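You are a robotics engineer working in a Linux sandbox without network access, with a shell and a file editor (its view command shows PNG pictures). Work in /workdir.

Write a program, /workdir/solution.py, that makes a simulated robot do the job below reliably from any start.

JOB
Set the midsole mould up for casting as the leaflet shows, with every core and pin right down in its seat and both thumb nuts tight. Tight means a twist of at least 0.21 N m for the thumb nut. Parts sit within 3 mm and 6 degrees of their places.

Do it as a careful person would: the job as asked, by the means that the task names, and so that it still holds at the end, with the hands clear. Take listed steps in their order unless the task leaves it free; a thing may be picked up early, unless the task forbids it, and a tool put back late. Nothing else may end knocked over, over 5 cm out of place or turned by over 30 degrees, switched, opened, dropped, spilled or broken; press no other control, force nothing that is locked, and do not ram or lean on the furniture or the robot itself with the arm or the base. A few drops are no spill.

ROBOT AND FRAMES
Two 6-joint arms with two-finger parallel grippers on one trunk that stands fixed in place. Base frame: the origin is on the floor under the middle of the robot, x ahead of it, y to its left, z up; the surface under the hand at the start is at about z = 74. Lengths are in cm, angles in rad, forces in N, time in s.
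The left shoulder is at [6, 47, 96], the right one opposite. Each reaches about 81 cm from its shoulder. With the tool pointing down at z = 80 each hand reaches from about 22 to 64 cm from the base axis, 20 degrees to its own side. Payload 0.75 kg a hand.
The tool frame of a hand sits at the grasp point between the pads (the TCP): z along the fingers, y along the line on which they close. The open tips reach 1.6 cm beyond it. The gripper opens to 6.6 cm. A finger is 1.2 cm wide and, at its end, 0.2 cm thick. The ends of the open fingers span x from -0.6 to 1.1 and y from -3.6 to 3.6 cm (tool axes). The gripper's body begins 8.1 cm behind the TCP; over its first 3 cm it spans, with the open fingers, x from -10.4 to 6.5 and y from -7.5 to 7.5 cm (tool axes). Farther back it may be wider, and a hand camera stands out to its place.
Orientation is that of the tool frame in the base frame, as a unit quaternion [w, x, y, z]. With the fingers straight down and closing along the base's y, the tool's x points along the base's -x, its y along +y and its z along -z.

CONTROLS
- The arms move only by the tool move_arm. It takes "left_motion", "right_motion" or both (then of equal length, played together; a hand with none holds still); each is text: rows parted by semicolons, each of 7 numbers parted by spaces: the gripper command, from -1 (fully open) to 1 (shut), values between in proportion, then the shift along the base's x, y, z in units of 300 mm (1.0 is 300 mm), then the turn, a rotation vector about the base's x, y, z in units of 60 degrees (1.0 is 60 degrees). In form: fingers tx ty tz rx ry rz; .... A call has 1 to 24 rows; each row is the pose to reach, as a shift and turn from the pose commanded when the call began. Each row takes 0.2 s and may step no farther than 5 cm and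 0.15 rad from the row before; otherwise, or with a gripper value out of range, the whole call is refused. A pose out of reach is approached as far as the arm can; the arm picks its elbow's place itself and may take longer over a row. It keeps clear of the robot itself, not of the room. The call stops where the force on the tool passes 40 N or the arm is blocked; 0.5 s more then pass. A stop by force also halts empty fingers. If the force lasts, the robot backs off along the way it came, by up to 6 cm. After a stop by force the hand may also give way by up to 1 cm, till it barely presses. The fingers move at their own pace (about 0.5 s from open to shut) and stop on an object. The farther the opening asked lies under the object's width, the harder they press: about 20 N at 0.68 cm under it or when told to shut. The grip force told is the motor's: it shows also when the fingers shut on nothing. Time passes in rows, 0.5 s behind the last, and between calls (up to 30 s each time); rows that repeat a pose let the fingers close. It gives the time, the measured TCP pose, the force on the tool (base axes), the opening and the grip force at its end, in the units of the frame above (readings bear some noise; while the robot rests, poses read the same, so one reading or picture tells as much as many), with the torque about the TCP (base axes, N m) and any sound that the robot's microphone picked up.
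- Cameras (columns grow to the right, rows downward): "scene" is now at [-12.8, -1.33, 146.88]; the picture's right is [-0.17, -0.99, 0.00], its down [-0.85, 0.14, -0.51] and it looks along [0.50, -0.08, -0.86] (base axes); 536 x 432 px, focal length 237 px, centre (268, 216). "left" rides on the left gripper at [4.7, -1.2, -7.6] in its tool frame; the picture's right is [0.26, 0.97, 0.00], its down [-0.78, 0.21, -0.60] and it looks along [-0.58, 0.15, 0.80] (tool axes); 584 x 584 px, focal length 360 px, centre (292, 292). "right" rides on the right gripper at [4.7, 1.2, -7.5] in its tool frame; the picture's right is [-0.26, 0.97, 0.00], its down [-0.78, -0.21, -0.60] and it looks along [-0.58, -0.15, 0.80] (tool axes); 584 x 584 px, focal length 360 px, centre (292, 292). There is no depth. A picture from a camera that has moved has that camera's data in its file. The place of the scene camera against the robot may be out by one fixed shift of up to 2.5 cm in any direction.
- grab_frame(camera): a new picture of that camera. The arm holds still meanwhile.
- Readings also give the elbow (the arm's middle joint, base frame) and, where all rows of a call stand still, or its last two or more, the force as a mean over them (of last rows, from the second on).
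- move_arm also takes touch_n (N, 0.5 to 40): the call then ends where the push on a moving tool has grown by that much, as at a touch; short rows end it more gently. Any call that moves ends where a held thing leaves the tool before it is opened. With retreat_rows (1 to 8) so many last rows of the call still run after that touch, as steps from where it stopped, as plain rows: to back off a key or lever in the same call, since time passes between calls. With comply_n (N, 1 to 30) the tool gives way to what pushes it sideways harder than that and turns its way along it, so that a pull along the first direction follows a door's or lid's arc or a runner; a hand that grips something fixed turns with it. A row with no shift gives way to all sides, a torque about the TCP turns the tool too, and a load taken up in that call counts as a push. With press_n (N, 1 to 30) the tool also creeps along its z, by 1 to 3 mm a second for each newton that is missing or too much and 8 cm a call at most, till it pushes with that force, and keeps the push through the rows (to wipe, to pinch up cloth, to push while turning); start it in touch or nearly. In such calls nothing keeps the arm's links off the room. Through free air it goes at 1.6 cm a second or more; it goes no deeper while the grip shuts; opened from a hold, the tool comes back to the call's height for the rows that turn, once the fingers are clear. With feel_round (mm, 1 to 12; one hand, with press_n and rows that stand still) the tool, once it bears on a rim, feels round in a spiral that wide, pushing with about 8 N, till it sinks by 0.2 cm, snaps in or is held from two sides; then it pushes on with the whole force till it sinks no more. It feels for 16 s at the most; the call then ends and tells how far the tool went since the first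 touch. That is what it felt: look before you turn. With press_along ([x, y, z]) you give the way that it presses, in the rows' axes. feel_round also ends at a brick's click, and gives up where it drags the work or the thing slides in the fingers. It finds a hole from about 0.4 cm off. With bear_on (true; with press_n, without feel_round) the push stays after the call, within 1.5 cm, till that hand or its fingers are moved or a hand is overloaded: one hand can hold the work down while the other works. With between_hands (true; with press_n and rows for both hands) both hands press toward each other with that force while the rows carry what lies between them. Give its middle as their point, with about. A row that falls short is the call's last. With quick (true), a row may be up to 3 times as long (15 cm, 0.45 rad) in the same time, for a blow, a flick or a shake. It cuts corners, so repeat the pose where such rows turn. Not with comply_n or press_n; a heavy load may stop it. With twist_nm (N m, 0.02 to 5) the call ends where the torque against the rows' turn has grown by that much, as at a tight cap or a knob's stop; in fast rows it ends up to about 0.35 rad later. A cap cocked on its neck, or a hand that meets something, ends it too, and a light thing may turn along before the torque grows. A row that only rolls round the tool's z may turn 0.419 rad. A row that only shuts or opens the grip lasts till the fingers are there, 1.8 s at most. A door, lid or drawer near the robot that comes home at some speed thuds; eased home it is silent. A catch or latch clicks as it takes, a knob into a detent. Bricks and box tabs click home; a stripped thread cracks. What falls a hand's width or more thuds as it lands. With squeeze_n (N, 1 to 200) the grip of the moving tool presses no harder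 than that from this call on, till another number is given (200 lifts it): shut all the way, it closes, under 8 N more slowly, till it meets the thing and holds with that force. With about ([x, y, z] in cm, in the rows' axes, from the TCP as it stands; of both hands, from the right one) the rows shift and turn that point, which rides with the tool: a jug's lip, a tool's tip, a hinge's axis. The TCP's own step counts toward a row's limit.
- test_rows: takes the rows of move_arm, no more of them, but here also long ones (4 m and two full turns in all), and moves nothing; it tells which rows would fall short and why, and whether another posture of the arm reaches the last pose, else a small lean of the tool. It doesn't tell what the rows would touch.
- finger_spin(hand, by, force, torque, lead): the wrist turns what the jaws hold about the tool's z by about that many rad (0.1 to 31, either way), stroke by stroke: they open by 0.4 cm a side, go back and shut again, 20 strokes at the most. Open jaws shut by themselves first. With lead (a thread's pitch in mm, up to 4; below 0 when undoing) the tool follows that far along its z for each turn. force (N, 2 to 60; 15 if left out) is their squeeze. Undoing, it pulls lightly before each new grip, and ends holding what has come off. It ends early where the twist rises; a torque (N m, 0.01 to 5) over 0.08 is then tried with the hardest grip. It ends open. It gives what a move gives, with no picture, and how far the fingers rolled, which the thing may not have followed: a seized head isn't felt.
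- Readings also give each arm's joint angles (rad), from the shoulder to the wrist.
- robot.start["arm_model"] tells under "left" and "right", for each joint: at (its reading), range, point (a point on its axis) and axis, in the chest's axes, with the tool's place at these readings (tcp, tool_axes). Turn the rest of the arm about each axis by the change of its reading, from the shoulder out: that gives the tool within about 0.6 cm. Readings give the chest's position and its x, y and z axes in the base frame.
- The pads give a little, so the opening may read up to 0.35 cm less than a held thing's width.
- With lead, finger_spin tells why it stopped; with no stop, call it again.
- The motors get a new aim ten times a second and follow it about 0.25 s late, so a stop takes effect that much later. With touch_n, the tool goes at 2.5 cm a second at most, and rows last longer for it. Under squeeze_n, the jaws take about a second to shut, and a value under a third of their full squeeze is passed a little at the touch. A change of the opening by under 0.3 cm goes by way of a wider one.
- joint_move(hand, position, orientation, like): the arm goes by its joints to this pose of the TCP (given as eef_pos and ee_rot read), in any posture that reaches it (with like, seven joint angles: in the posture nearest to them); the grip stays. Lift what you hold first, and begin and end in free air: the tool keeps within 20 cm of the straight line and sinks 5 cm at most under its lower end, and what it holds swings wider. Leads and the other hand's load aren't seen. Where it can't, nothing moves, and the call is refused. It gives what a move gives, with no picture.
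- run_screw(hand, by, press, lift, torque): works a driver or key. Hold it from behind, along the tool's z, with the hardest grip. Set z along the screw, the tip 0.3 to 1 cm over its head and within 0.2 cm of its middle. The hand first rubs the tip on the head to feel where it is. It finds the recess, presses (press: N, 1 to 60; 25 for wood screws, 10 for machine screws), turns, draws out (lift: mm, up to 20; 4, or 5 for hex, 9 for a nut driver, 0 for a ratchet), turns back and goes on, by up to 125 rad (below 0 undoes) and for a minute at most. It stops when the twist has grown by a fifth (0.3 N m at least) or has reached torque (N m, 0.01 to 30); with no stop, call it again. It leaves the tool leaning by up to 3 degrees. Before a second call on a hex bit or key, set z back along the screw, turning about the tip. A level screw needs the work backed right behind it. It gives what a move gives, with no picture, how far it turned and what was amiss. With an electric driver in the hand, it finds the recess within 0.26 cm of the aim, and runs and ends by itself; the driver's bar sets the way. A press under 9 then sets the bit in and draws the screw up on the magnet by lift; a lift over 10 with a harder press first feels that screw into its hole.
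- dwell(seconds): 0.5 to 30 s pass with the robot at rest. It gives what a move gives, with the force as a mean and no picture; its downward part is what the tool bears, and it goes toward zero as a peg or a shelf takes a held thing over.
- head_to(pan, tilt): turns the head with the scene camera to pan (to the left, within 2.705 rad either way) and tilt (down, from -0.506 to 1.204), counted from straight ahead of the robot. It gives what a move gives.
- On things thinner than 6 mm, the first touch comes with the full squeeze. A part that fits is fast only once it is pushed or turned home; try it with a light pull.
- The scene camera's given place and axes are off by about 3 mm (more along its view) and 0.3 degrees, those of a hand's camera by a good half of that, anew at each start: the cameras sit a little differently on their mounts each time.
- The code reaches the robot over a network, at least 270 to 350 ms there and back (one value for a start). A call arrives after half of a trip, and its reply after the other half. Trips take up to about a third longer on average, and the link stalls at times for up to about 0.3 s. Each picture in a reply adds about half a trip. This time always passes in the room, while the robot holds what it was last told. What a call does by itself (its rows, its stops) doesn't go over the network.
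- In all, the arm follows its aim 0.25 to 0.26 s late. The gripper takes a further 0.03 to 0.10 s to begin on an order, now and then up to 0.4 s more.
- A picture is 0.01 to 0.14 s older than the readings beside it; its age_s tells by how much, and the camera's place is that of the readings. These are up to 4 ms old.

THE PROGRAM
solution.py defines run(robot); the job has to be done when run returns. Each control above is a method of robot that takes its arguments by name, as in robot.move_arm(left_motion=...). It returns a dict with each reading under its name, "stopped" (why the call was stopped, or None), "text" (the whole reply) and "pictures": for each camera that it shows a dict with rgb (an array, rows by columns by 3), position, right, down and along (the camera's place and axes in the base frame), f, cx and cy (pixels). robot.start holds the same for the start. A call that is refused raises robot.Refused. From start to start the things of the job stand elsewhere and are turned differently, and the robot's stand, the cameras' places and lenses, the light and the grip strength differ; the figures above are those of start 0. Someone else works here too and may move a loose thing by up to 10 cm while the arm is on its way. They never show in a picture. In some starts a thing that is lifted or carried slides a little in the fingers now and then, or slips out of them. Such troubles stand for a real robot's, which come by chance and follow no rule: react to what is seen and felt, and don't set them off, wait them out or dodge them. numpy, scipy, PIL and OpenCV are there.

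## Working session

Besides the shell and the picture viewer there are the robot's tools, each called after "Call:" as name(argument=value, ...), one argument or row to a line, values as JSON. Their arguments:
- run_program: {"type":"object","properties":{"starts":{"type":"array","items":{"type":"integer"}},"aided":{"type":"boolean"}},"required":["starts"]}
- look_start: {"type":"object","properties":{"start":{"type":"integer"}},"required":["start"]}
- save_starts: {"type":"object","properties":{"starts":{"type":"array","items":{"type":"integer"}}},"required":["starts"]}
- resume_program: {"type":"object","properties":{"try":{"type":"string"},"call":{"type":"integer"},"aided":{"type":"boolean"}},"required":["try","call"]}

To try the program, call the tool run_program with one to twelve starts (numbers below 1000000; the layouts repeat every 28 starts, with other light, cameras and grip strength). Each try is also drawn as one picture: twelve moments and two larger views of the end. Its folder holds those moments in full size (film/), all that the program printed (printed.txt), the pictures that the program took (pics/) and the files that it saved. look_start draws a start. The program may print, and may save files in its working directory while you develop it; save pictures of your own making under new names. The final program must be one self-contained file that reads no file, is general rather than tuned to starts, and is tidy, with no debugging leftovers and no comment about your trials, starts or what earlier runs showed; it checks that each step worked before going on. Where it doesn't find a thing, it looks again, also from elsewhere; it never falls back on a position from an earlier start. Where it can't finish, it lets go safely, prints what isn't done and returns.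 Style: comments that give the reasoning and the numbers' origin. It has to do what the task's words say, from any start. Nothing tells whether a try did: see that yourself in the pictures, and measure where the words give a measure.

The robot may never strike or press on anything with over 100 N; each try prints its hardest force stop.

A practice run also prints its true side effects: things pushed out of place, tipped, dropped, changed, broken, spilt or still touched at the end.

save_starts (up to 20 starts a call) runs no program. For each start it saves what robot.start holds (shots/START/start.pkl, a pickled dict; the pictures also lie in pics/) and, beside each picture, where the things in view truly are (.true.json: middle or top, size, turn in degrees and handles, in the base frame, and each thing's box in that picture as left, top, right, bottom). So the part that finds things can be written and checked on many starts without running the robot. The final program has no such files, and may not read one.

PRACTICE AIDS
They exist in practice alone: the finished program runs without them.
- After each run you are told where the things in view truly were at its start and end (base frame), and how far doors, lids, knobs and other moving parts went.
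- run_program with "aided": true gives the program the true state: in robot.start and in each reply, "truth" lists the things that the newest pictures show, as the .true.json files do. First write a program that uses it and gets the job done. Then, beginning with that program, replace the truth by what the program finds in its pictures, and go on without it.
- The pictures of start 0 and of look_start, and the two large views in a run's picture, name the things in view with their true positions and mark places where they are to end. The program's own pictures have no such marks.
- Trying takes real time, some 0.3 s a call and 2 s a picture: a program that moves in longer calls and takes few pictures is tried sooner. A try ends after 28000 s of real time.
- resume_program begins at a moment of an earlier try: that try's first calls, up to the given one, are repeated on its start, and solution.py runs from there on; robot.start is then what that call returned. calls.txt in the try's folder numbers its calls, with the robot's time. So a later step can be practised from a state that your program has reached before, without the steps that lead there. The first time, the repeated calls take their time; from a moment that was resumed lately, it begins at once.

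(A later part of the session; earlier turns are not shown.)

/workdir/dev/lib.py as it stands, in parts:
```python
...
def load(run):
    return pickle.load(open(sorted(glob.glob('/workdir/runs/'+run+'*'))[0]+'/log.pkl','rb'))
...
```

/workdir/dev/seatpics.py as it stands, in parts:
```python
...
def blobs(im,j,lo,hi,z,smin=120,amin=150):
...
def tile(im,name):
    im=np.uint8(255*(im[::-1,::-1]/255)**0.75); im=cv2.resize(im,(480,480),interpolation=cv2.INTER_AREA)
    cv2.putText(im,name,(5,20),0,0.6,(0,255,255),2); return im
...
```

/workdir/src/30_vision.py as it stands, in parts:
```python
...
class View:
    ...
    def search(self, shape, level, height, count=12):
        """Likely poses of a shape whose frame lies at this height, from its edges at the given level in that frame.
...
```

View /workdir/view/a.png

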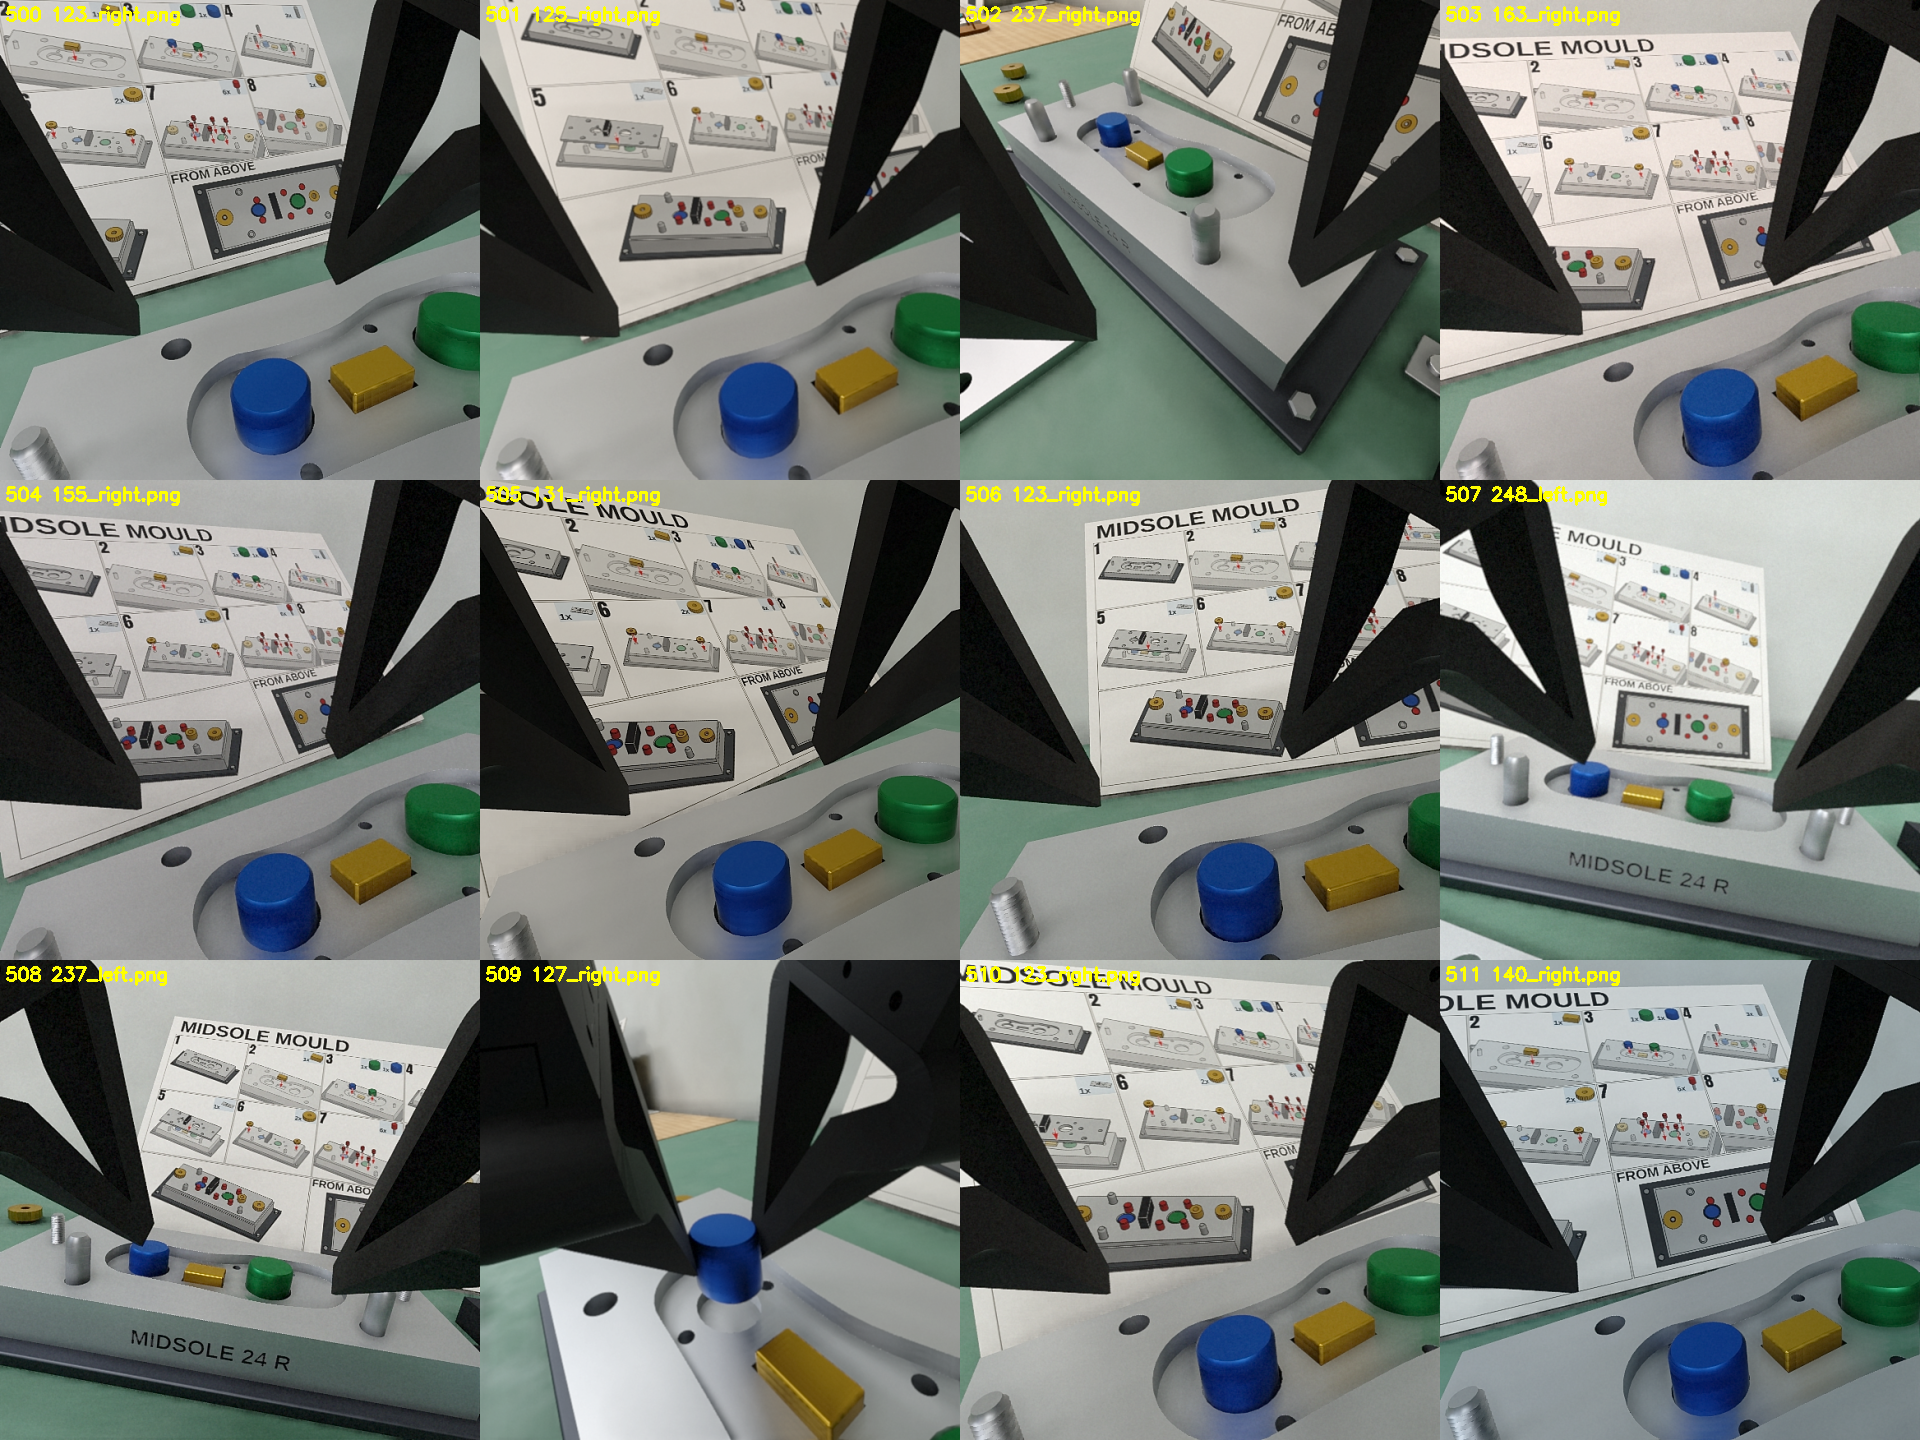

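View /workdir/view/b.png

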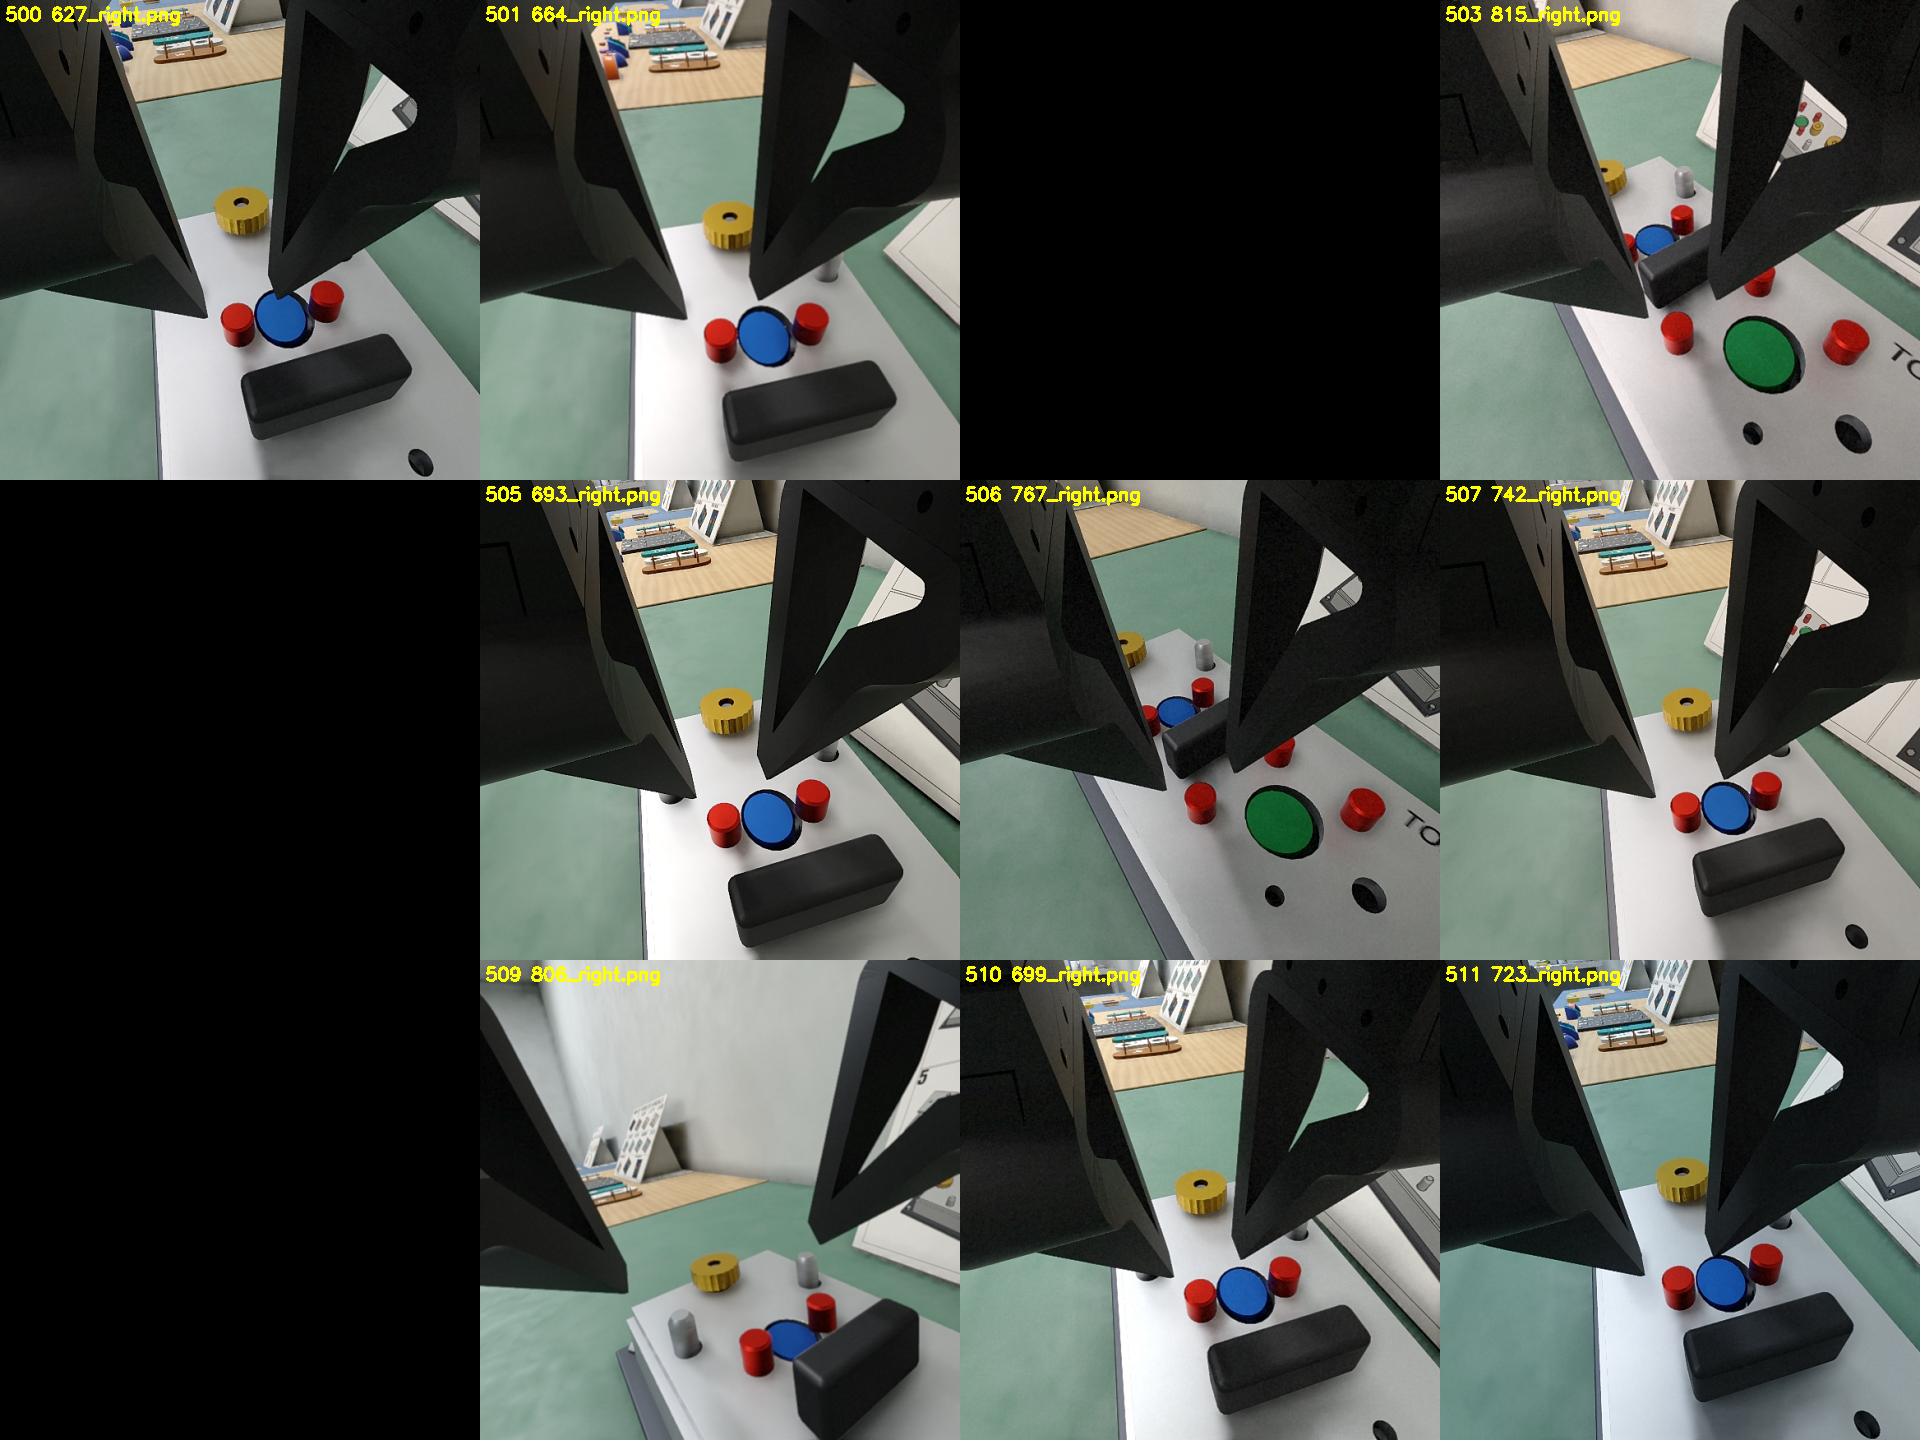

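```bash
cd /workdir; cat > /tmp/x.py <<'E'
import sys; sys.argv=['x','zzzz']
src=open('/workdir/dev/seatpics.py').read().split('for d in sorted')[0]; exec(src)
ims=[]
for s in (502,504,508):
    d='/workdir/runs/035_start%d'%s
    ps=sorted([p for p in glob.glob(d+'/pics/*.png') if 'scene' not in p],key=lambda p:int(re.search(r'/(\d+)_[a-z]+.png',p).group(1)))
    got=[]
    for p in ps[-45:]:
        im=cv2.imread(p); j=json.load(open(p[:-3]+'json'))
        bl=blobs(im,j,100,125,78.2,amin=250); rd=blobs(im,j,172,6,79.3,150)
        if any(sum(np.linalg.norm((r[0]-q)[:2])<3.2 for r in rd)>=1 for q,_,_ in bl): got.append(tile(im,d[-3:]+' '+p.split('/')[-1]))
    print(s,len(got)); got=got[-4:]
    ims+=got+[np.zeros((480,480,3),np.uint8)]*(4-len(got))
cv2.imwrite('/workdir/view/a.png',np.vstack([np.hstack(ims[i:i+4]) for i in range(0,len(ims),4)]))
E
python3 /tmp/x.py
```

```text
502 11
504 6
508 8
```

View /workdir/view/a.png

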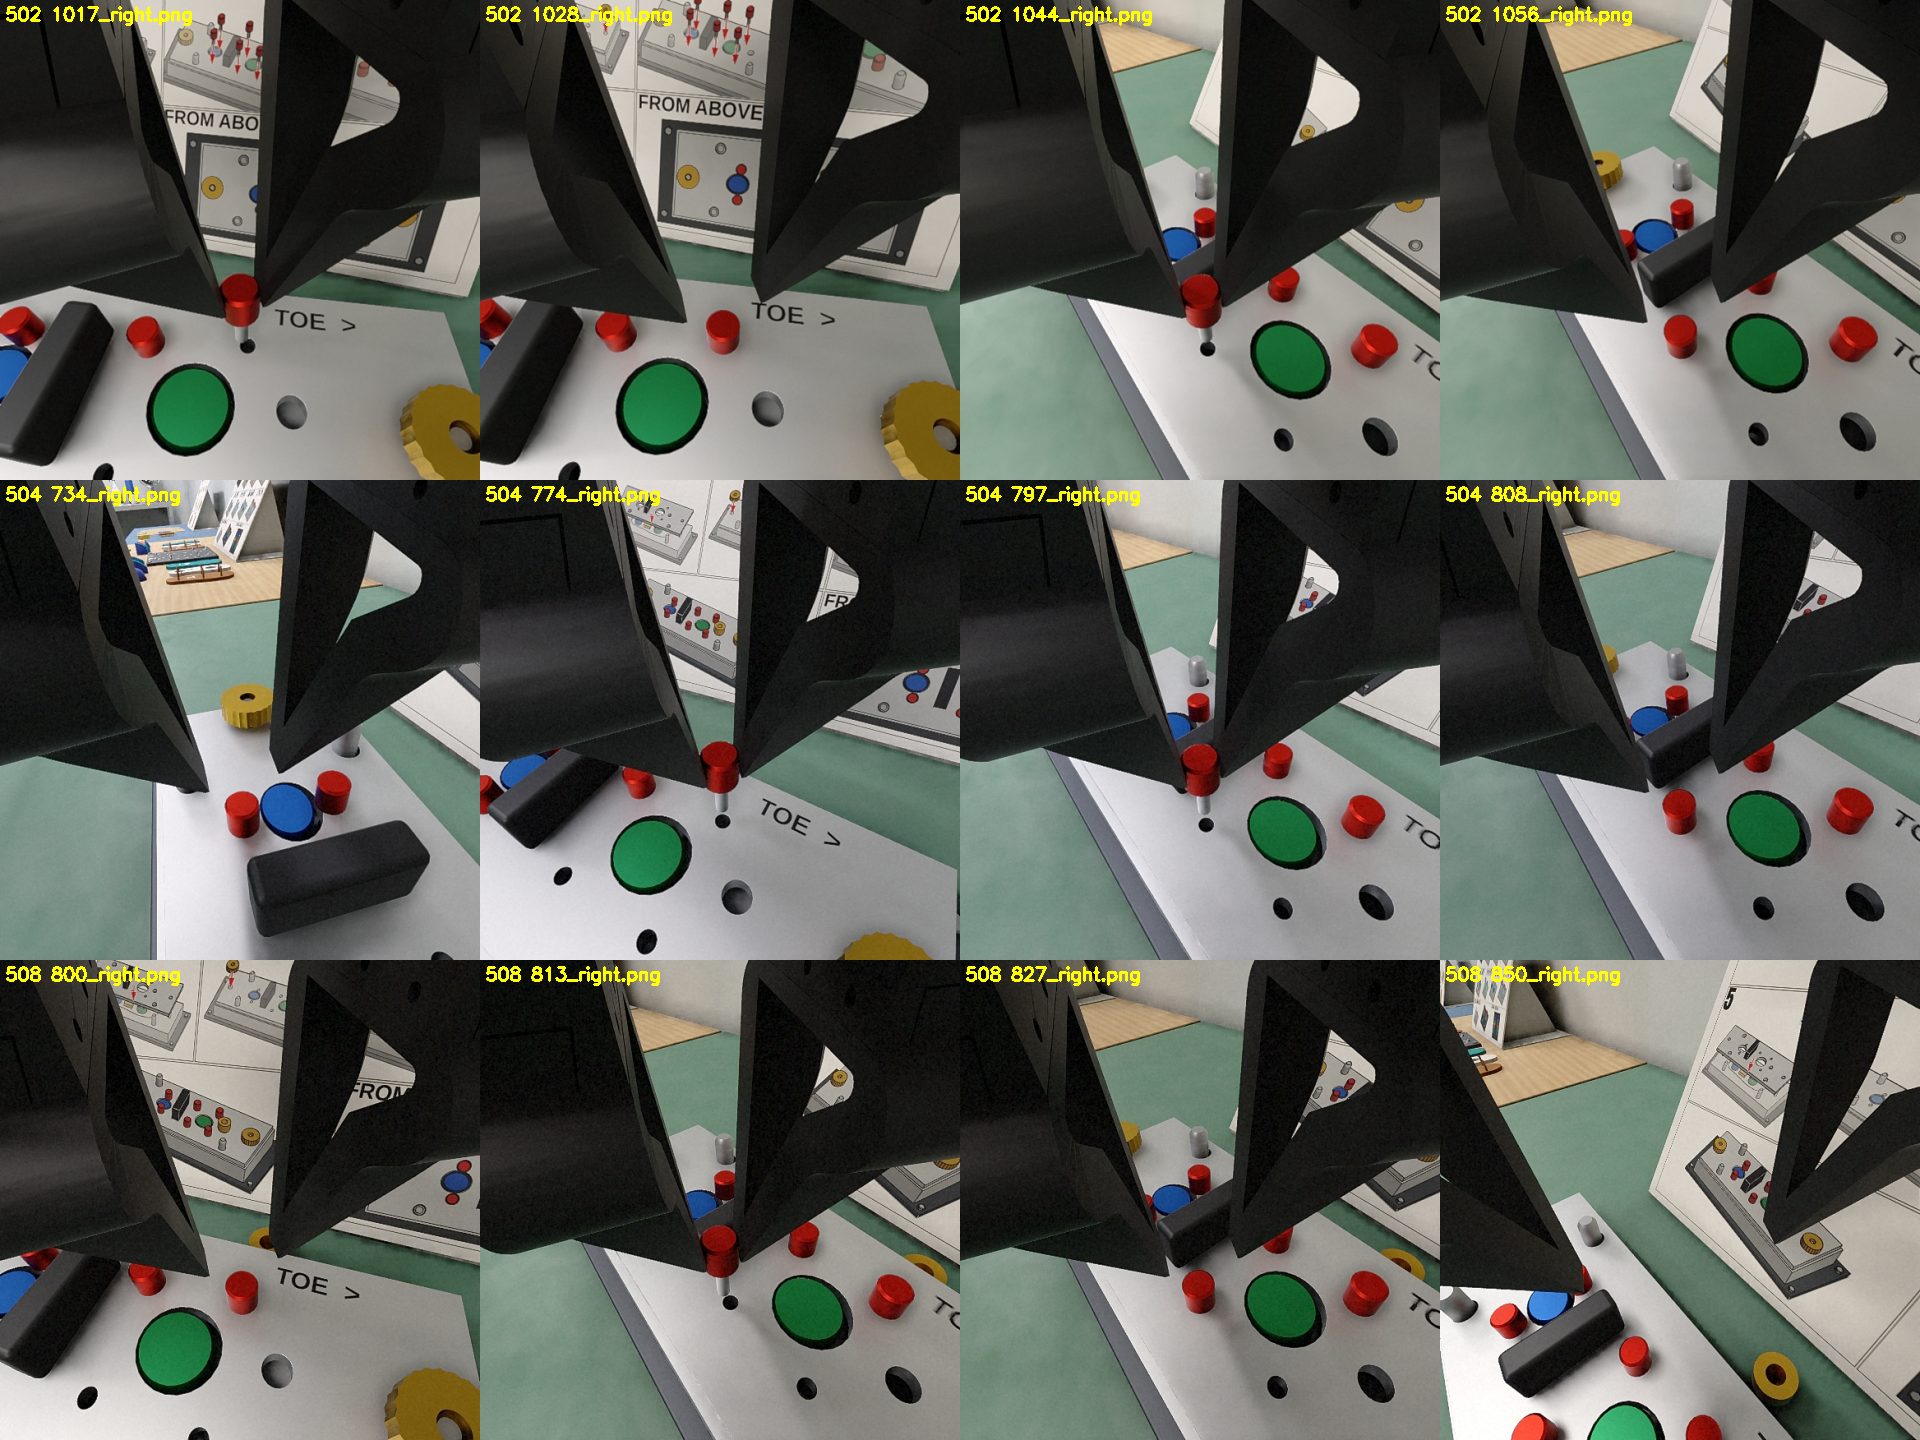

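Call:
run_program(
  starts=[512,513,514,515,516,517,518,519,520,521,522,523],
)

```text
start 512: the program ran to its end; ended at 2271 s after 1030 calls; force stops 0; side effects: none; picture: runs/036_start512/film.png
truly, at the start (base frame, cm): core pin middle [54.2, -27.4, 75.9], turned 57.0 degrees; core pin middle [56.8, -36.0, 76.0], turned -90.0 degrees; core pin middle [61.2, -36.0, 76.0], turned -90.0 degrees; sprue bush middle [40.2, -42.4, 75.1], turned -17.0 degrees; guide pin middle [61.2, -39.8, 77.0], turned -90.0 degrees; guide pin middle [56.8, -43.6, 77.0], turned -90.0 degrees; guide pin middle [61.2, -43.6, 77.0], turned -90.0 degrees; heel core middle [42.3, -27.6, 75.1], turned -60.0 degrees; ball core middle [48.4, -28.5, 75.1], turned -85.0 degrees; arch core middle [45.5, -39.0, 74.6], turned 169.0 degrees; cover plate middle [43.4, -2.7, 75.6], turned -93.0 degrees; thumb nut middle [55.4, 12.9, 74.7], turned -132.0 degrees; thumb nut middle [55.3, 19.6, 74.7], turned -42.0 degrees
truly, at the end (base frame, cm): core pin middle [60.3, -2.1, 78.2], turned -169.0 degrees; sprue bush middle [58.8, -13.6, 79.0], turned 38.0 degrees; guide pin middle [54.6, 0.8, 78.2], turned -10.0 degrees; guide pin middle [62.4, 0.8, 78.2], turned -144.0 degrees; heel core middle [58.5, -1.9, 77.5], turned 87.0 degrees; ball core middle [58.5, -10.0, 77.5], turned -90.0 degrees; cover plate middle [58.6, -7.0, 79.4], turned -90.0 degrees; thumb nut middle [58.5, 4.6, 79.3], turned -91.0 degrees; thumb nut middle [58.5, -18.6, 79.3], turned -77.0 degrees

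start 513: the program ran to its end; ended at 1742 s after 774 calls; force stops 0; side effects: none; picture: runs/036_start513/film.png
truly, at the start (base frame, cm): core pin middle [46.8, -28.4, 76.0], turned -90.0 degrees; core pin middle [46.8, -32.2, 76.0], turned -90.0 degrees; core pin middle [46.8, -36.0, 76.0], turned -90.0 degrees; sprue bush middle [55.9, -46.9, 75.1], turned 103.0 degrees; guide pin middle [51.2, -39.8, 77.0], turned -90.0 degrees; guide pin middle [46.8, -43.6, 77.0], turned -90.0 degrees; guide pin middle [51.2, -43.6, 77.0], turned -90.0 degrees; heel core middle [40.7, -30.5, 75.1], turned -55.0 degrees; ball core middle [32.7, -31.6, 75.1], turned -84.0 degrees; arch core middle [41.4, -35.8, 74.6], turned -45.0 degrees; cover plate middle [33.7, -1.4, 75.6], turned -96.0 degrees; thumb nut middle [52.8, 22.9, 74.7], turned 117.0 degrees; thumb nut middle [50.2, 15.9, 74.7], turned 66.0 degrees; leaflet middle [68.6, -7.9, 87.3], turned -95.0 degrees
truly, at the end (base frame, cm): core pin middle [46.1, -7.6, 78.2], turned -42.0 degrees; core pin middle [50.4, -2.0, 78.2], turned -1.0 degrees; core pin middle [51.1, -11.7, 78.2], turned -53.0 degrees; core pin middle [46.6, -2.1, 78.2], turned -3.0 degrees; core pin middle [46.2, -11.8, 78.2], turned -53.0 degrees; core pin middle [50.7, -7.7, 78.2], turned 13.0 degrees; sprue bush middle [48.9, -13.8, 79.0], turned 119.0 degrees; guide pin middle [44.6, -15.2, 78.2], turned -45.0 degrees; cover plate middle [48.6, -7.1, 79.4], turned -90.0 degrees; thumb nut middle [48.5, 4.6, 79.3], turned 137.0 degrees; thumb nut middle [48.5, -18.6, 79.3], turned 30.0 degrees; right outsole middle [52.5, 66.5, 75.5], turned -93.0 degrees

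start 514: the program ran to its end; ended at 1767 s after 794 calls; force stops 0; side effects: none; picture: runs/036_start514/film.png
truly, at the start (base frame, cm): core pin middle [46.8, -28.4, 76.0], turned -90.0 degrees; core pin middle [51.2, -28.4, 76.0], turned -90.0 degrees; core pin middle [46.8, -32.2, 76.0], turned -90.0 degrees; core pin middle [51.2, -32.2, 76.0], turned -90.0 degrees; core pin middle [46.8, -36.0, 76.0], turned -90.0 degrees; core pin middle [51.2, -36.0, 76.0], turned -90.0 degrees; sprue bush middle [59.4, -16.1, 75.1], turned -155.0 degrees; guide pin middle [51.2, -39.8, 77.0], turned -90.0 degrees; guide pin middle [46.8, -43.6, 77.0], turned -90.0 degrees; guide pin middle [51.2, -43.6, 77.0], turned -90.0 degrees; heel core middle [35.4, -23.9, 75.1], turned -67.0 degrees; ball core middle [30.4, -28.6, 75.1], turned -81.0 degrees; arch core middle [43.1, -42.2, 74.6], turned -73.0 degrees; cover plate middle [32.3, -4.4, 75.6], turned -88.0 degrees; thumb nut middle [39.9, 21.6, 74.7], turned 103.0 degrees; thumb nut middle [58.5, 23.3, 74.7], turned 175.0 degrees
truly, at the end (base frame, cm): core pin middle [46.1, -7.7, 78.2], turned -40.0 degrees; core pin middle [50.3, -2.1, 78.2], turned -1.0 degrees; core pin middle [51.1, -11.8, 78.2], turned -56.0 degrees; core pin middle [46.6, -2.0, 78.2], turned 0.0 degrees; core pin middle [46.2, -11.7, 78.2], turned -55.0 degrees; core pin middle [50.7, -7.6, 78.2], turned 10.0 degrees; sprue bush middle [48.9, -13.7, 79.0], turned -173.0 degrees; guide pin middle [44.6, -15.3, 78.2], turned -41.0 degrees; cover plate middle [48.6, -7.1, 79.4], turned -90.0 degrees; thumb nut middle [48.5, 4.6, 79.3], turned 70.0 degrees; thumb nut middle [48.5, -18.6, 79.3], turned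 127.0 degrees; right outsole middle [52.5, 66.5, 75.5], turned -93.0 degrees
the thumb nut calls for another grip

start 515: the program ran to its end; ended at 2375 s after 1080 calls; force stops 0; side effects: none; picture: runs/036_start515/film.png
truly, at the start (base frame, cm): core pin middle [56.8, -28.4, 76.0], turned -90.0 degrees; core pin middle [61.2, -28.4, 76.0], turned -90.0 degrees; core pin middle [56.8, -32.2, 76.0], turned -90.0 degrees; core pin middle [61.2, -32.2, 76.0], turned -90.0 degrees; core pin middle [56.8, -36.0, 76.0], turned -90.0 degrees; core pin middle [61.2, -36.0, 76.0], turned -90.0 degrees; sprue bush middle [46.8, -44.4, 75.1], turned -150.0 degrees; guide pin middle [61.2, -39.8, 77.0], turned -90.0 degrees; guide pin middle [56.8, -43.6, 77.0], turned -90.0 degrees; guide pin middle [61.2, -43.6, 77.0], turned -90.0 degrees; heel core middle [46.0, -21.1, 75.1], turned 154.0 degrees; ball core middle [47.6, -34.6, 75.1], turned -114.0 degrees; arch core middle [41.3, -35.3, 74.6], turned -63.0 degrees; cover plate middle [44.5, -2.8, 75.6], turned -92.0 degrees; thumb nut middle [51.0, 25.1, 74.7], turned 158.0 degrees; thumb nut middle [55.4, 17.2, 74.7], turned 77.0 degrees
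truly, at the end (base frame, cm): core pin middle [60.3, -2.1, 78.2], turned 124.0 degrees; guide pin middle [54.6, 0.8, 78.2], turned -90.0 degrees; guide pin middle [62.4, 0.8, 78.2], turned -128.0 degrees; heel core middle [58.5, -1.8, 77.5], turned -93.0 degrees; ball core middle [58.4, -9.9, 77.5], turned 92.0 degrees; cover plate middle [58.5, -7.1, 79.4], turned -90.0 degrees; thumb nut middle [58.5, -18.6, 79.3], turned 140.0 degrees; thumb nut middle [58.5, 4.6, 79.3], turned 32.0 degrees
stopped in row 13 (left hand): the held thing left the tool; the commanded pose is now the measured one

start 516: the program ran to its end; ended at 1670 s after 735 calls; force stops 0; side effects: none; picture: runs/036_start516/film.png
truly, at the start (base frame, cm): core pin middle [46.8, -33.4, 76.0], turned -90.0 degrees; core pin middle [51.2, -33.4, 76.0], turned -90.0 degrees; core pin middle [46.8, -37.2, 76.0], turned -90.0 degrees; core pin middle [51.2, -37.2, 76.0], turned -90.0 degrees; core pin middle [46.8, -41.0, 76.0], turned -90.0 degrees; core pin middle [51.2, -41.0, 76.0], turned -90.0 degrees; sprue bush middle [61.3, -30.6, 75.1], turned -99.0 degrees; guide pin middle [51.2, -44.8, 77.0], turned -90.0 degrees; guide pin middle [46.8, -48.6, 77.0], turned -90.0 degrees; guide pin middle [51.2, -48.6, 77.0], turned -90.0 degrees; heel core middle [29.0, -22.2, 75.1], turned 109.0 degrees; ball core middle [33.9, -24.4, 75.1], turned -2.0 degrees; arch core middle [33.6, -29.4, 74.6], turned -42.0 degrees; cover plate middle [32.5, -4.9, 75.6], turned -91.0 degrees; thumb nut middle [42.8, 7.8, 74.7], turned -38.0 degrees; thumb nut middle [50.0, 19.3, 74.7], turned -28.0 degrees
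truly, at the end (base frame, cm): core pin middle [46.1, -12.6, 78.2], turned -44.0 degrees; core pin middle [50.4, -7.1, 78.2], turned -23.0 degrees; core pin middle [51.1, -16.7, 78.2], turned -52.0 degrees; core pin middle [50.7, -12.7, 78.2], turned 1.0 degrees; core pin middle [46.2, -16.7, 78.2], turned -65.0 degrees; core pin middle [46.6, -7.1, 78.2], turned -9.0 degrees; sprue bush middle [48.9, -18.6, 79.0], turned -112.0 degrees; guide pin middle [44.7, -4.2, 78.2], turned -41.0 degrees; guide pin middle [44.7, -20.2, 78.2], turned -49.0 degrees; heel core middle [48.5, -6.8, 77.5], turned 90.0 degrees; ball core middle [48.5, -14.9, 77.5], turned 89.0 degrees; cover plate middle [48.6, -12.0, 79.4], turned -90.0 degrees; thumb nut middle [48.5, -0.4, 79.3], turned -44.0 degrees; thumb nut middle [48.5, -23.6, 79.3], turned -82.0 degrees; right outsole middle [52.5, 61.5, 75.5], turned -93.0 degrees
stopped in row 12 (right hand): the held thing left the tool; the commanded pose is now the measured one

start 517: the program ran to its end; ended at 1881 s after 815 calls; force stops 0; side effects: none; picture: runs/036_start517/film.png
truly, at the start (base frame, cm): core pin middle [46.8, -28.4, 76.0], turned -90.0 degrees; core pin middle [46.8, -32.2, 76.0], turned -90.0 degrees; core pin middle [51.2, -32.2, 76.0], turned -90.0 degrees; core pin middle [46.8, -36.0, 76.0], turned -90.0 degrees; core pin middle [51.2, -36.0, 76.0], turned -90.0 degrees; sprue bush middle [39.3, -23.3, 75.1], turned 38.0 degrees; guide pin middle [51.2, -39.8, 77.0], turned -90.0 degrees; guide pin middle [46.8, -43.6, 77.0], turned -90.0 degrees; guide pin middle [51.2, -43.6, 77.0], turned -90.0 degrees; heel core middle [30.5, -26.7, 75.1], turned 28.0 degrees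; ball core middle [41.8, -29.5, 75.1], turned 178.0 degrees; arch core middle [35.5, -35.2, 74.6], turned -91.0 degrees; cover plate middle [33.0, -0.2, 75.6], turned -86.0 degrees; thumb nut middle [53.6, 13.1, 74.7], turned -90.0 degrees; thumb nut middle [54.4, 19.9, 74.7], turned 165.0 degrees; leaflet middle [71.6, -8.4, 87.3], turned -90.0 degrees
truly, at the end (base frame, cm): core pin middle [46.2, -11.8, 78.2], turned -76.0 degrees; core pin middle [50.3, -2.0, 78.2], turned 1.0 degrees; core pin middle [46.6, -2.0, 78.2], turned -9.0 degrees; core pin middle [50.7, -7.7, 78.2], turned -11.0 degrees; guide pin middle [44.6, -15.2, 78.2], turned -50.0 degrees; guide pin middle [44.6, 0.8, 78.2], turned -42.0 degrees; heel core middle [48.5, -1.9, 77.5], turned 90.0 degrees; ball core middle [48.4, -9.9, 77.5], turned -90.0 degrees; cover plate middle [48.6, -7.1, 79.4], turned -90.0 degrees; thumb nut middle [48.5, 4.6, 79.3], turned -89.0 degrees; thumb nut middle [48.5, -18.6, 79.3], turned 129.0 degrees; right outsole middle [52.5, 66.5, 75.5], turned -93.0 degrees

start 518: the program ran to its end; ended at 2040 s after 887 calls; force stops 0; side effects: none; picture: runs/036_start518/film.png
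truly, at the start (base frame, cm): core pin middle [51.8, -28.4, 76.0], turned -90.0 degrees; core pin middle [56.2, -28.4, 76.0], turned -90.0 degrees; core pin middle [51.8, -32.2, 76.0], turned -90.0 degrees; core pin middle [56.2, -32.2, 76.0], turned -90.0 degrees; core pin middle [51.8, -36.0, 76.0], turned -90.0 degrees; core pin middle [56.2, -36.0, 76.0], turned -90.0 degrees; sprue bush middle [64.3, -36.6, 75.1], turned -65.0 degrees; guide pin middle [56.2, -39.8, 77.0], turned -90.0 degrees; guide pin middle [51.8, -43.6, 77.0], turned -90.0 degrees; guide pin middle [56.2, -43.6, 77.0], turned -90.0 degrees; heel core middle [37.4, -20.1, 75.1], turned -86.0 degrees; ball core middle [37.2, -28.6, 75.1], turned 13.0 degrees; arch core middle [44.1, -28.0, 74.6], turned 42.0 degrees; cover plate middle [38.1, 0.0, 75.6], turned -84.0 degrees; thumb nut middle [59.5, 15.1, 74.7], turned -54.0 degrees; thumb nut middle [58.7, 22.9, 74.7], turned -39.0 degrees
truly, at the end (base frame, cm): ball core middle [53.5, -9.9, 77.5], turned -89.0 degrees; cover plate middle [53.6, -7.1, 79.4], turned -90.0 degrees; thumb nut middle [53.5, -18.6, 79.3], turned 35.0 degrees; thumb nut middle [53.5, 4.6, 79.3], turned -68.0 degrees

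start 519: the program ran to its end; ended at 1879 s after 820 calls; force stops 0; side effects: none; picture: runs/036_start519/film.png
truly, at the start (base frame, cm): core pin middle [44.8, -23.2, 74.6], turned -92.0 degrees; core pin middle [51.2, -32.2, 76.0], turned -90.0 degrees; core pin middle [46.8, -36.0, 76.0], turned -90.0 degrees; core pin middle [51.2, -36.0, 76.0], turned -90.0 degrees; sprue bush middle [41.3, -28.4, 75.1], turned 93.0 degrees; guide pin middle [51.2, -39.8, 77.0], turned -90.0 degrees; guide pin middle [46.8, -43.6, 77.0], turned -90.0 degrees; guide pin middle [51.2, -43.6, 77.0], turned -90.0 degrees; heel core middle [37.4, -21.7, 75.1], turned 172.0 degrees; ball core middle [31.5, -32.1, 75.1], turned -87.0 degrees; arch core middle [32.1, -22.4, 74.6], turned -115.0 degrees; cover plate middle [33.6, -1.8, 75.6], turned -85.0 degrees; thumb nut middle [37.3, 17.2, 74.7], turned 96.0 degrees; thumb nut middle [49.9, 18.4, 74.7], turned 135.0 degrees; leaflet middle [68.2, -5.2, 87.3], turned -81.0 degrees
truly, at the end (base frame, cm): core pin middle [46.2, -11.8, 78.2], turned 101.0 degrees; core pin middle [50.4, -2.0, 78.2], turned -71.0 degrees; core pin middle [46.1, -7.7, 78.2], turned -41.0 degrees; core pin middle [46.6, -2.0, 78.2], turned -11.0 degrees; core pin middle [51.1, -11.7, 78.2], turned -76.0 degrees; core pin middle [50.7, -7.7, 78.2], turned -32.0 degrees; guide pin middle [44.6, -15.3, 78.2], turned -49.0 degrees; guide pin middle [44.6, 0.7, 78.2], turned -73.0 degrees; heel core middle [48.4, -1.9, 77.5], turned -90.0 degrees; ball core middle [48.5, -9.9, 77.5], turned 90.0 degrees; cover plate middle [48.6, -7.1, 79.4], turned -90.0 degrees; thumb nut middle [48.5, 4.6, 79.3], turned 91.0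 degrees; thumb nut middle [48.5, -18.6, 79.3], turned 99.0 degrees; right outsole middle [52.5, 66.5, 75.5], turned -93.0 degrees
the ball core is turned in its seat

start 520: the program ran to its end; ended at 1833 s after 778 calls; force stops 0; side effects: none; picture: runs/036_start520/film.png
truly, at the start (base frame, cm): core pin middle [46.8, -28.4, 76.0], turned -90.0 degrees; core pin middle [51.2, -28.4, 76.0], turned -90.0 degrees; core pin middle [46.8, -32.2, 76.0], turned -90.0 degrees; core pin middle [46.8, -36.0, 76.0], turned -90.0 degrees; core pin middle [51.2, -36.0, 76.0], turned -90.0 degrees; guide pin middle [51.2, -39.8, 77.0], turned -90.0 degrees; guide pin middle [46.8, -43.6, 77.0], turned -90.0 degrees; guide pin middle [51.2, -43.6, 77.0], turned -90.0 degrees; heel core middle [33.6, -8.6, 75.1], turned -86.0 degrees; ball core middle [27.6, -17.8, 75.1], turned -32.0 degrees; arch core middle [35.0, -36.2, 74.6], turned 107.0 degrees; cover plate middle [33.6, 11.3, 75.6], turned -91.0 degrees; thumb nut middle [43.2, 14.4, 74.7], turned 147.0 degrees; thumb nut middle [57.2, 12.3, 74.7], turned -80.0 degrees; leaflet middle [73.0, -10.9, 87.3], turned -86.0 degrees
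truly, at the end (base frame, cm): core pin middle [46.1, -7.7, 78.2], turned -44.0 degrees; core pin middle [50.3, -2.1, 78.2], turned 3.0 degrees; core pin middle [46.6, -2.0, 78.2], turned 1.0 degrees; core pin middle [50.7, -7.6, 78.2], turned 8.0 degrees; sprue bush middle [48.9, -13.7, 79.0], turned -71.0 degrees; guide pin middle [44.6, -15.2, 78.2], turned -45.0 degrees; ball core middle [48.5, -9.9, 77.5], turned 89.0 degrees; cover plate middle [48.6, -7.1, 79.4], turned -90.0 degrees; thumb nut middle [48.5, 4.6, 79.3], turned 154.0 degrees; thumb nut middle [48.5, -18.6, 79.3], turned -113.0 degrees; right outsole middle [52.5, 66.5, 75.5], turned -93.0 degrees
the arch core isn't where it was

start 521: the program ran to its end; ended at 2017 s after 857 calls; force stops 0; side effects: none; picture: runs/036_start521/film.png
truly, at the start (base frame, cm): core pin middle [51.2, -32.2, 76.0], turned -90.0 degrees; core pin middle [46.8, -36.0, 76.0], turned -90.0 degrees; core pin middle [51.2, -36.0, 76.0], turned -90.0 degrees; sprue bush middle [58.1, -46.4, 75.1], turned 20.0 degrees; guide pin middle [51.2, -39.8, 77.0], turned -90.0 degrees; guide pin middle [46.8, -43.6, 77.0], turned -90.0 degrees; guide pin middle [51.2, -43.6, 77.0], turned -90.0 degrees; heel core middle [38.7, -22.7, 75.1], turned -6.0 degrees; ball core middle [38.5, -34.3, 75.1], turned -107.0 degrees; arch core middle [31.1, -38.2, 74.6], turned 167.0 degrees; cover plate middle [34.3, 5.5, 75.6], turned -90.0 degrees; thumb nut middle [49.0, 16.9, 74.7], turned -55.0 degrees; thumb nut middle [66.1, 17.5, 74.7], turned 81.0 degrees; leaflet middle [67.5, -11.3, 87.3], turned -94.0 degrees
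truly, at the end (base frame, cm): sprue bush middle [48.9, -13.8, 79.0], turned 19.0 degrees; heel core middle [48.6, -1.8, 77.5], turned 91.0 degrees; ball core middle [48.5, -10.0, 77.5], turned -89.0 degrees; cover plate middle [48.6, -7.1, 79.4], turned -90.0 degrees; thumb nut middle [48.5, 4.6, 79.3], turned -46.0 degrees; thumb nut middle [48.5, -18.6, 79.3], turned 67.0 degrees; right outsole middle [52.5, 66.5, 75.5], turned -93.0 degrees

start 522: the program ran to its end; ended at 1751 s after 772 calls; force stops 0; side effects: none; picture: runs/036_start522/film.png
truly, at the start (base frame, cm): core pin middle [46.8, -28.4, 76.0], turned -90.0 degrees; core pin middle [51.2, -28.4, 76.0], turned -90.0 degrees; core pin middle [46.8, -32.2, 76.0], turned -90.0 degrees; core pin middle [51.2, -32.2, 76.0], turned -90.0 degrees; core pin middle [46.8, -36.0, 76.0], turned -90.0 degrees; core pin middle [51.2, -36.0, 76.0], turned -90.0 degrees; sprue bush middle [60.2, -26.2, 75.1], turned -18.0 degrees; guide pin middle [51.2, -39.8, 77.0], turned -90.0 degrees; guide pin middle [46.8, -43.6, 77.0], turned -90.0 degrees; guide pin middle [51.2, -43.6, 77.0], turned -90.0 degrees; heel core middle [37.2, -18.5, 75.1], turned -100.0 degrees; ball core middle [31.5, -27.5, 75.1], turned -78.0 degrees; arch core middle [31.6, -34.9, 74.6], turned -110.0 degrees; cover plate middle [32.4, 1.6, 75.6], turned -91.0 degrees; thumb nut middle [32.6, 21.0, 74.7], turned 107.0 degrees; thumb nut middle [42.0, 13.0, 74.7], turned -1.0 degrees
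truly, at the end (base frame, cm): core pin middle [51.1, -11.7, 78.2], turned -99.0 degrees; core pin middle [50.4, -2.0, 78.2], turned 2.0 degrees; core pin middle [46.1, -7.6, 78.2], turned -20.0 degrees; core pin middle [46.6, -2.0, 78.2], turned 9.0 degrees; core pin middle [46.2, -11.7, 78.2], turned -33.0 degrees; core pin middle [50.7, -7.6, 78.2], turned 24.0 degrees; sprue bush middle [49.0, -13.7, 79.0], turned -39.0 degrees; guide pin middle [44.6, -15.2, 78.2], turned -15.0 degrees; ball core middle [48.5, -9.9, 77.5], turned -90.0 degrees; cover plate middle [48.6, -7.1, 79.4], turned -90.0 degrees; thumb nut middle [48.5, -18.6, 79.3], turned 70.0 degrees; thumb nut middle [48.5, 4.6, 79.3], turned 21.0 degrees; right outsole middle [52.5, 66.5, 75.5], turned -93.0 degrees

start 523: the program ran to its end; ended at 2174 s after 994 calls; force stops 0; side effects: none; picture: runs/036_start523/film.png
truly, at the start (base frame, cm): core pin middle [56.8, -28.4, 76.0], turned -90.0 degrees; core pin middle [61.2, -28.4, 76.0], turned -90.0 degrees; core pin middle [56.8, -32.2, 76.0], turned -90.0 degrees; core pin middle [61.2, -32.2, 76.0], turned -90.0 degrees; core pin middle [56.8, -36.0, 76.0], turned -90.0 degrees; core pin middle [61.2, -36.0, 76.0], turned -90.0 degrees; sprue bush middle [49.1, -35.1, 75.1], turned 12.0 degrees; guide pin middle [61.2, -39.8, 77.0], turned -90.0 degrees; guide pin middle [56.8, -43.6, 77.0], turned -90.0 degrees; guide pin middle [61.2, -43.6, 77.0], turned -90.0 degrees; heel core middle [47.8, -29.5, 75.1], turned -105.0 degrees; ball core middle [39.0, -15.0, 75.1], turned -149.0 degrees; arch core middle [42.2, -33.4, 74.6], turned -82.0 degrees; cover plate middle [43.7, 3.8, 75.6], turned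 -93.0 degrees; thumb nut middle [54.2, 13.8, 74.7], turned -13.0 degrees; thumb nut middle [66.0, 25.8, 74.7], turned -76.0 degrees
truly, at the end (base frame, cm): core pin middle [61.1, -11.7, 78.2], turned -45.0 degrees; core pin middle [60.3, -2.0, 78.2], turned -9.0 degrees; core pin middle [56.1, -7.7, 78.2], turned -43.0 degrees; core pin middle [56.6, -2.0, 78.2], turned -51.0 degrees; core pin middle [56.2, -11.8, 78.2], turned -68.0 degrees; core pin middle [60.7, -7.7, 78.2], turned 16.0 degrees; guide pin middle [54.6, 0.8, 78.2], turned 10.0 degrees; guide pin middle [54.6, -15.2, 78.2], turned -50.0 degrees; heel core middle [58.5, -1.8, 77.5], turned -93.0 degrees; ball core middle [58.5, -9.9, 77.5], turned 89.0 degrees; cover plate middle [58.6, -7.1, 79.4], turned -90.0 degrees; thumb nut middle [58.5, -18.6, 79.3], turned -58.0 degrees; thumb nut middle [58.5, 4.6, 79.3], turned -79.0 degrees
the fingers didn't close on the thumb nut
```

```bash
cd /workdir; cat > dev/range.py <<'E'
import glob,re,sys,cv2,numpy as np
d=glob.glob('/workdir/runs/'+sys.argv[1])[0]; lo,hi=int(sys.argv[2]),int(sys.argv[3]); size=int(sys.argv[4]) if len(sys.argv)>4 else 300; cols=1800//size
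num=lambda p:int(re.search(r'/(\d+)_[a-z]+.png',p).group(1))
ims=[]
for p in sorted(glob.glob(d+'/pics/*.png'),key=num):
    if not lo<=num(p)<=hi: continue
    im=cv2.imread(p); im=im if 'scene' in p else im[::-1,::-1]
    im=cv2.resize(np.uint8(255*(im/255)**0.75),(size,size),interpolation=cv2.INTER_AREA)
    cv2.putText(im,p.split('/')[-1][:-4],(5,18),0,0.55,(0,255,255),2); ims.append(im)
while len(ims)%cols: ims.append(0*ims[0])
cv2.imwrite('/workdir/view/a.png',np.vstack([np.hstack(ims[i:i+cols]) for i in range(0,len(ims),cols)]))
E
python3 dev/range.py 035_start504 14 125
```

```text
(no output)
```

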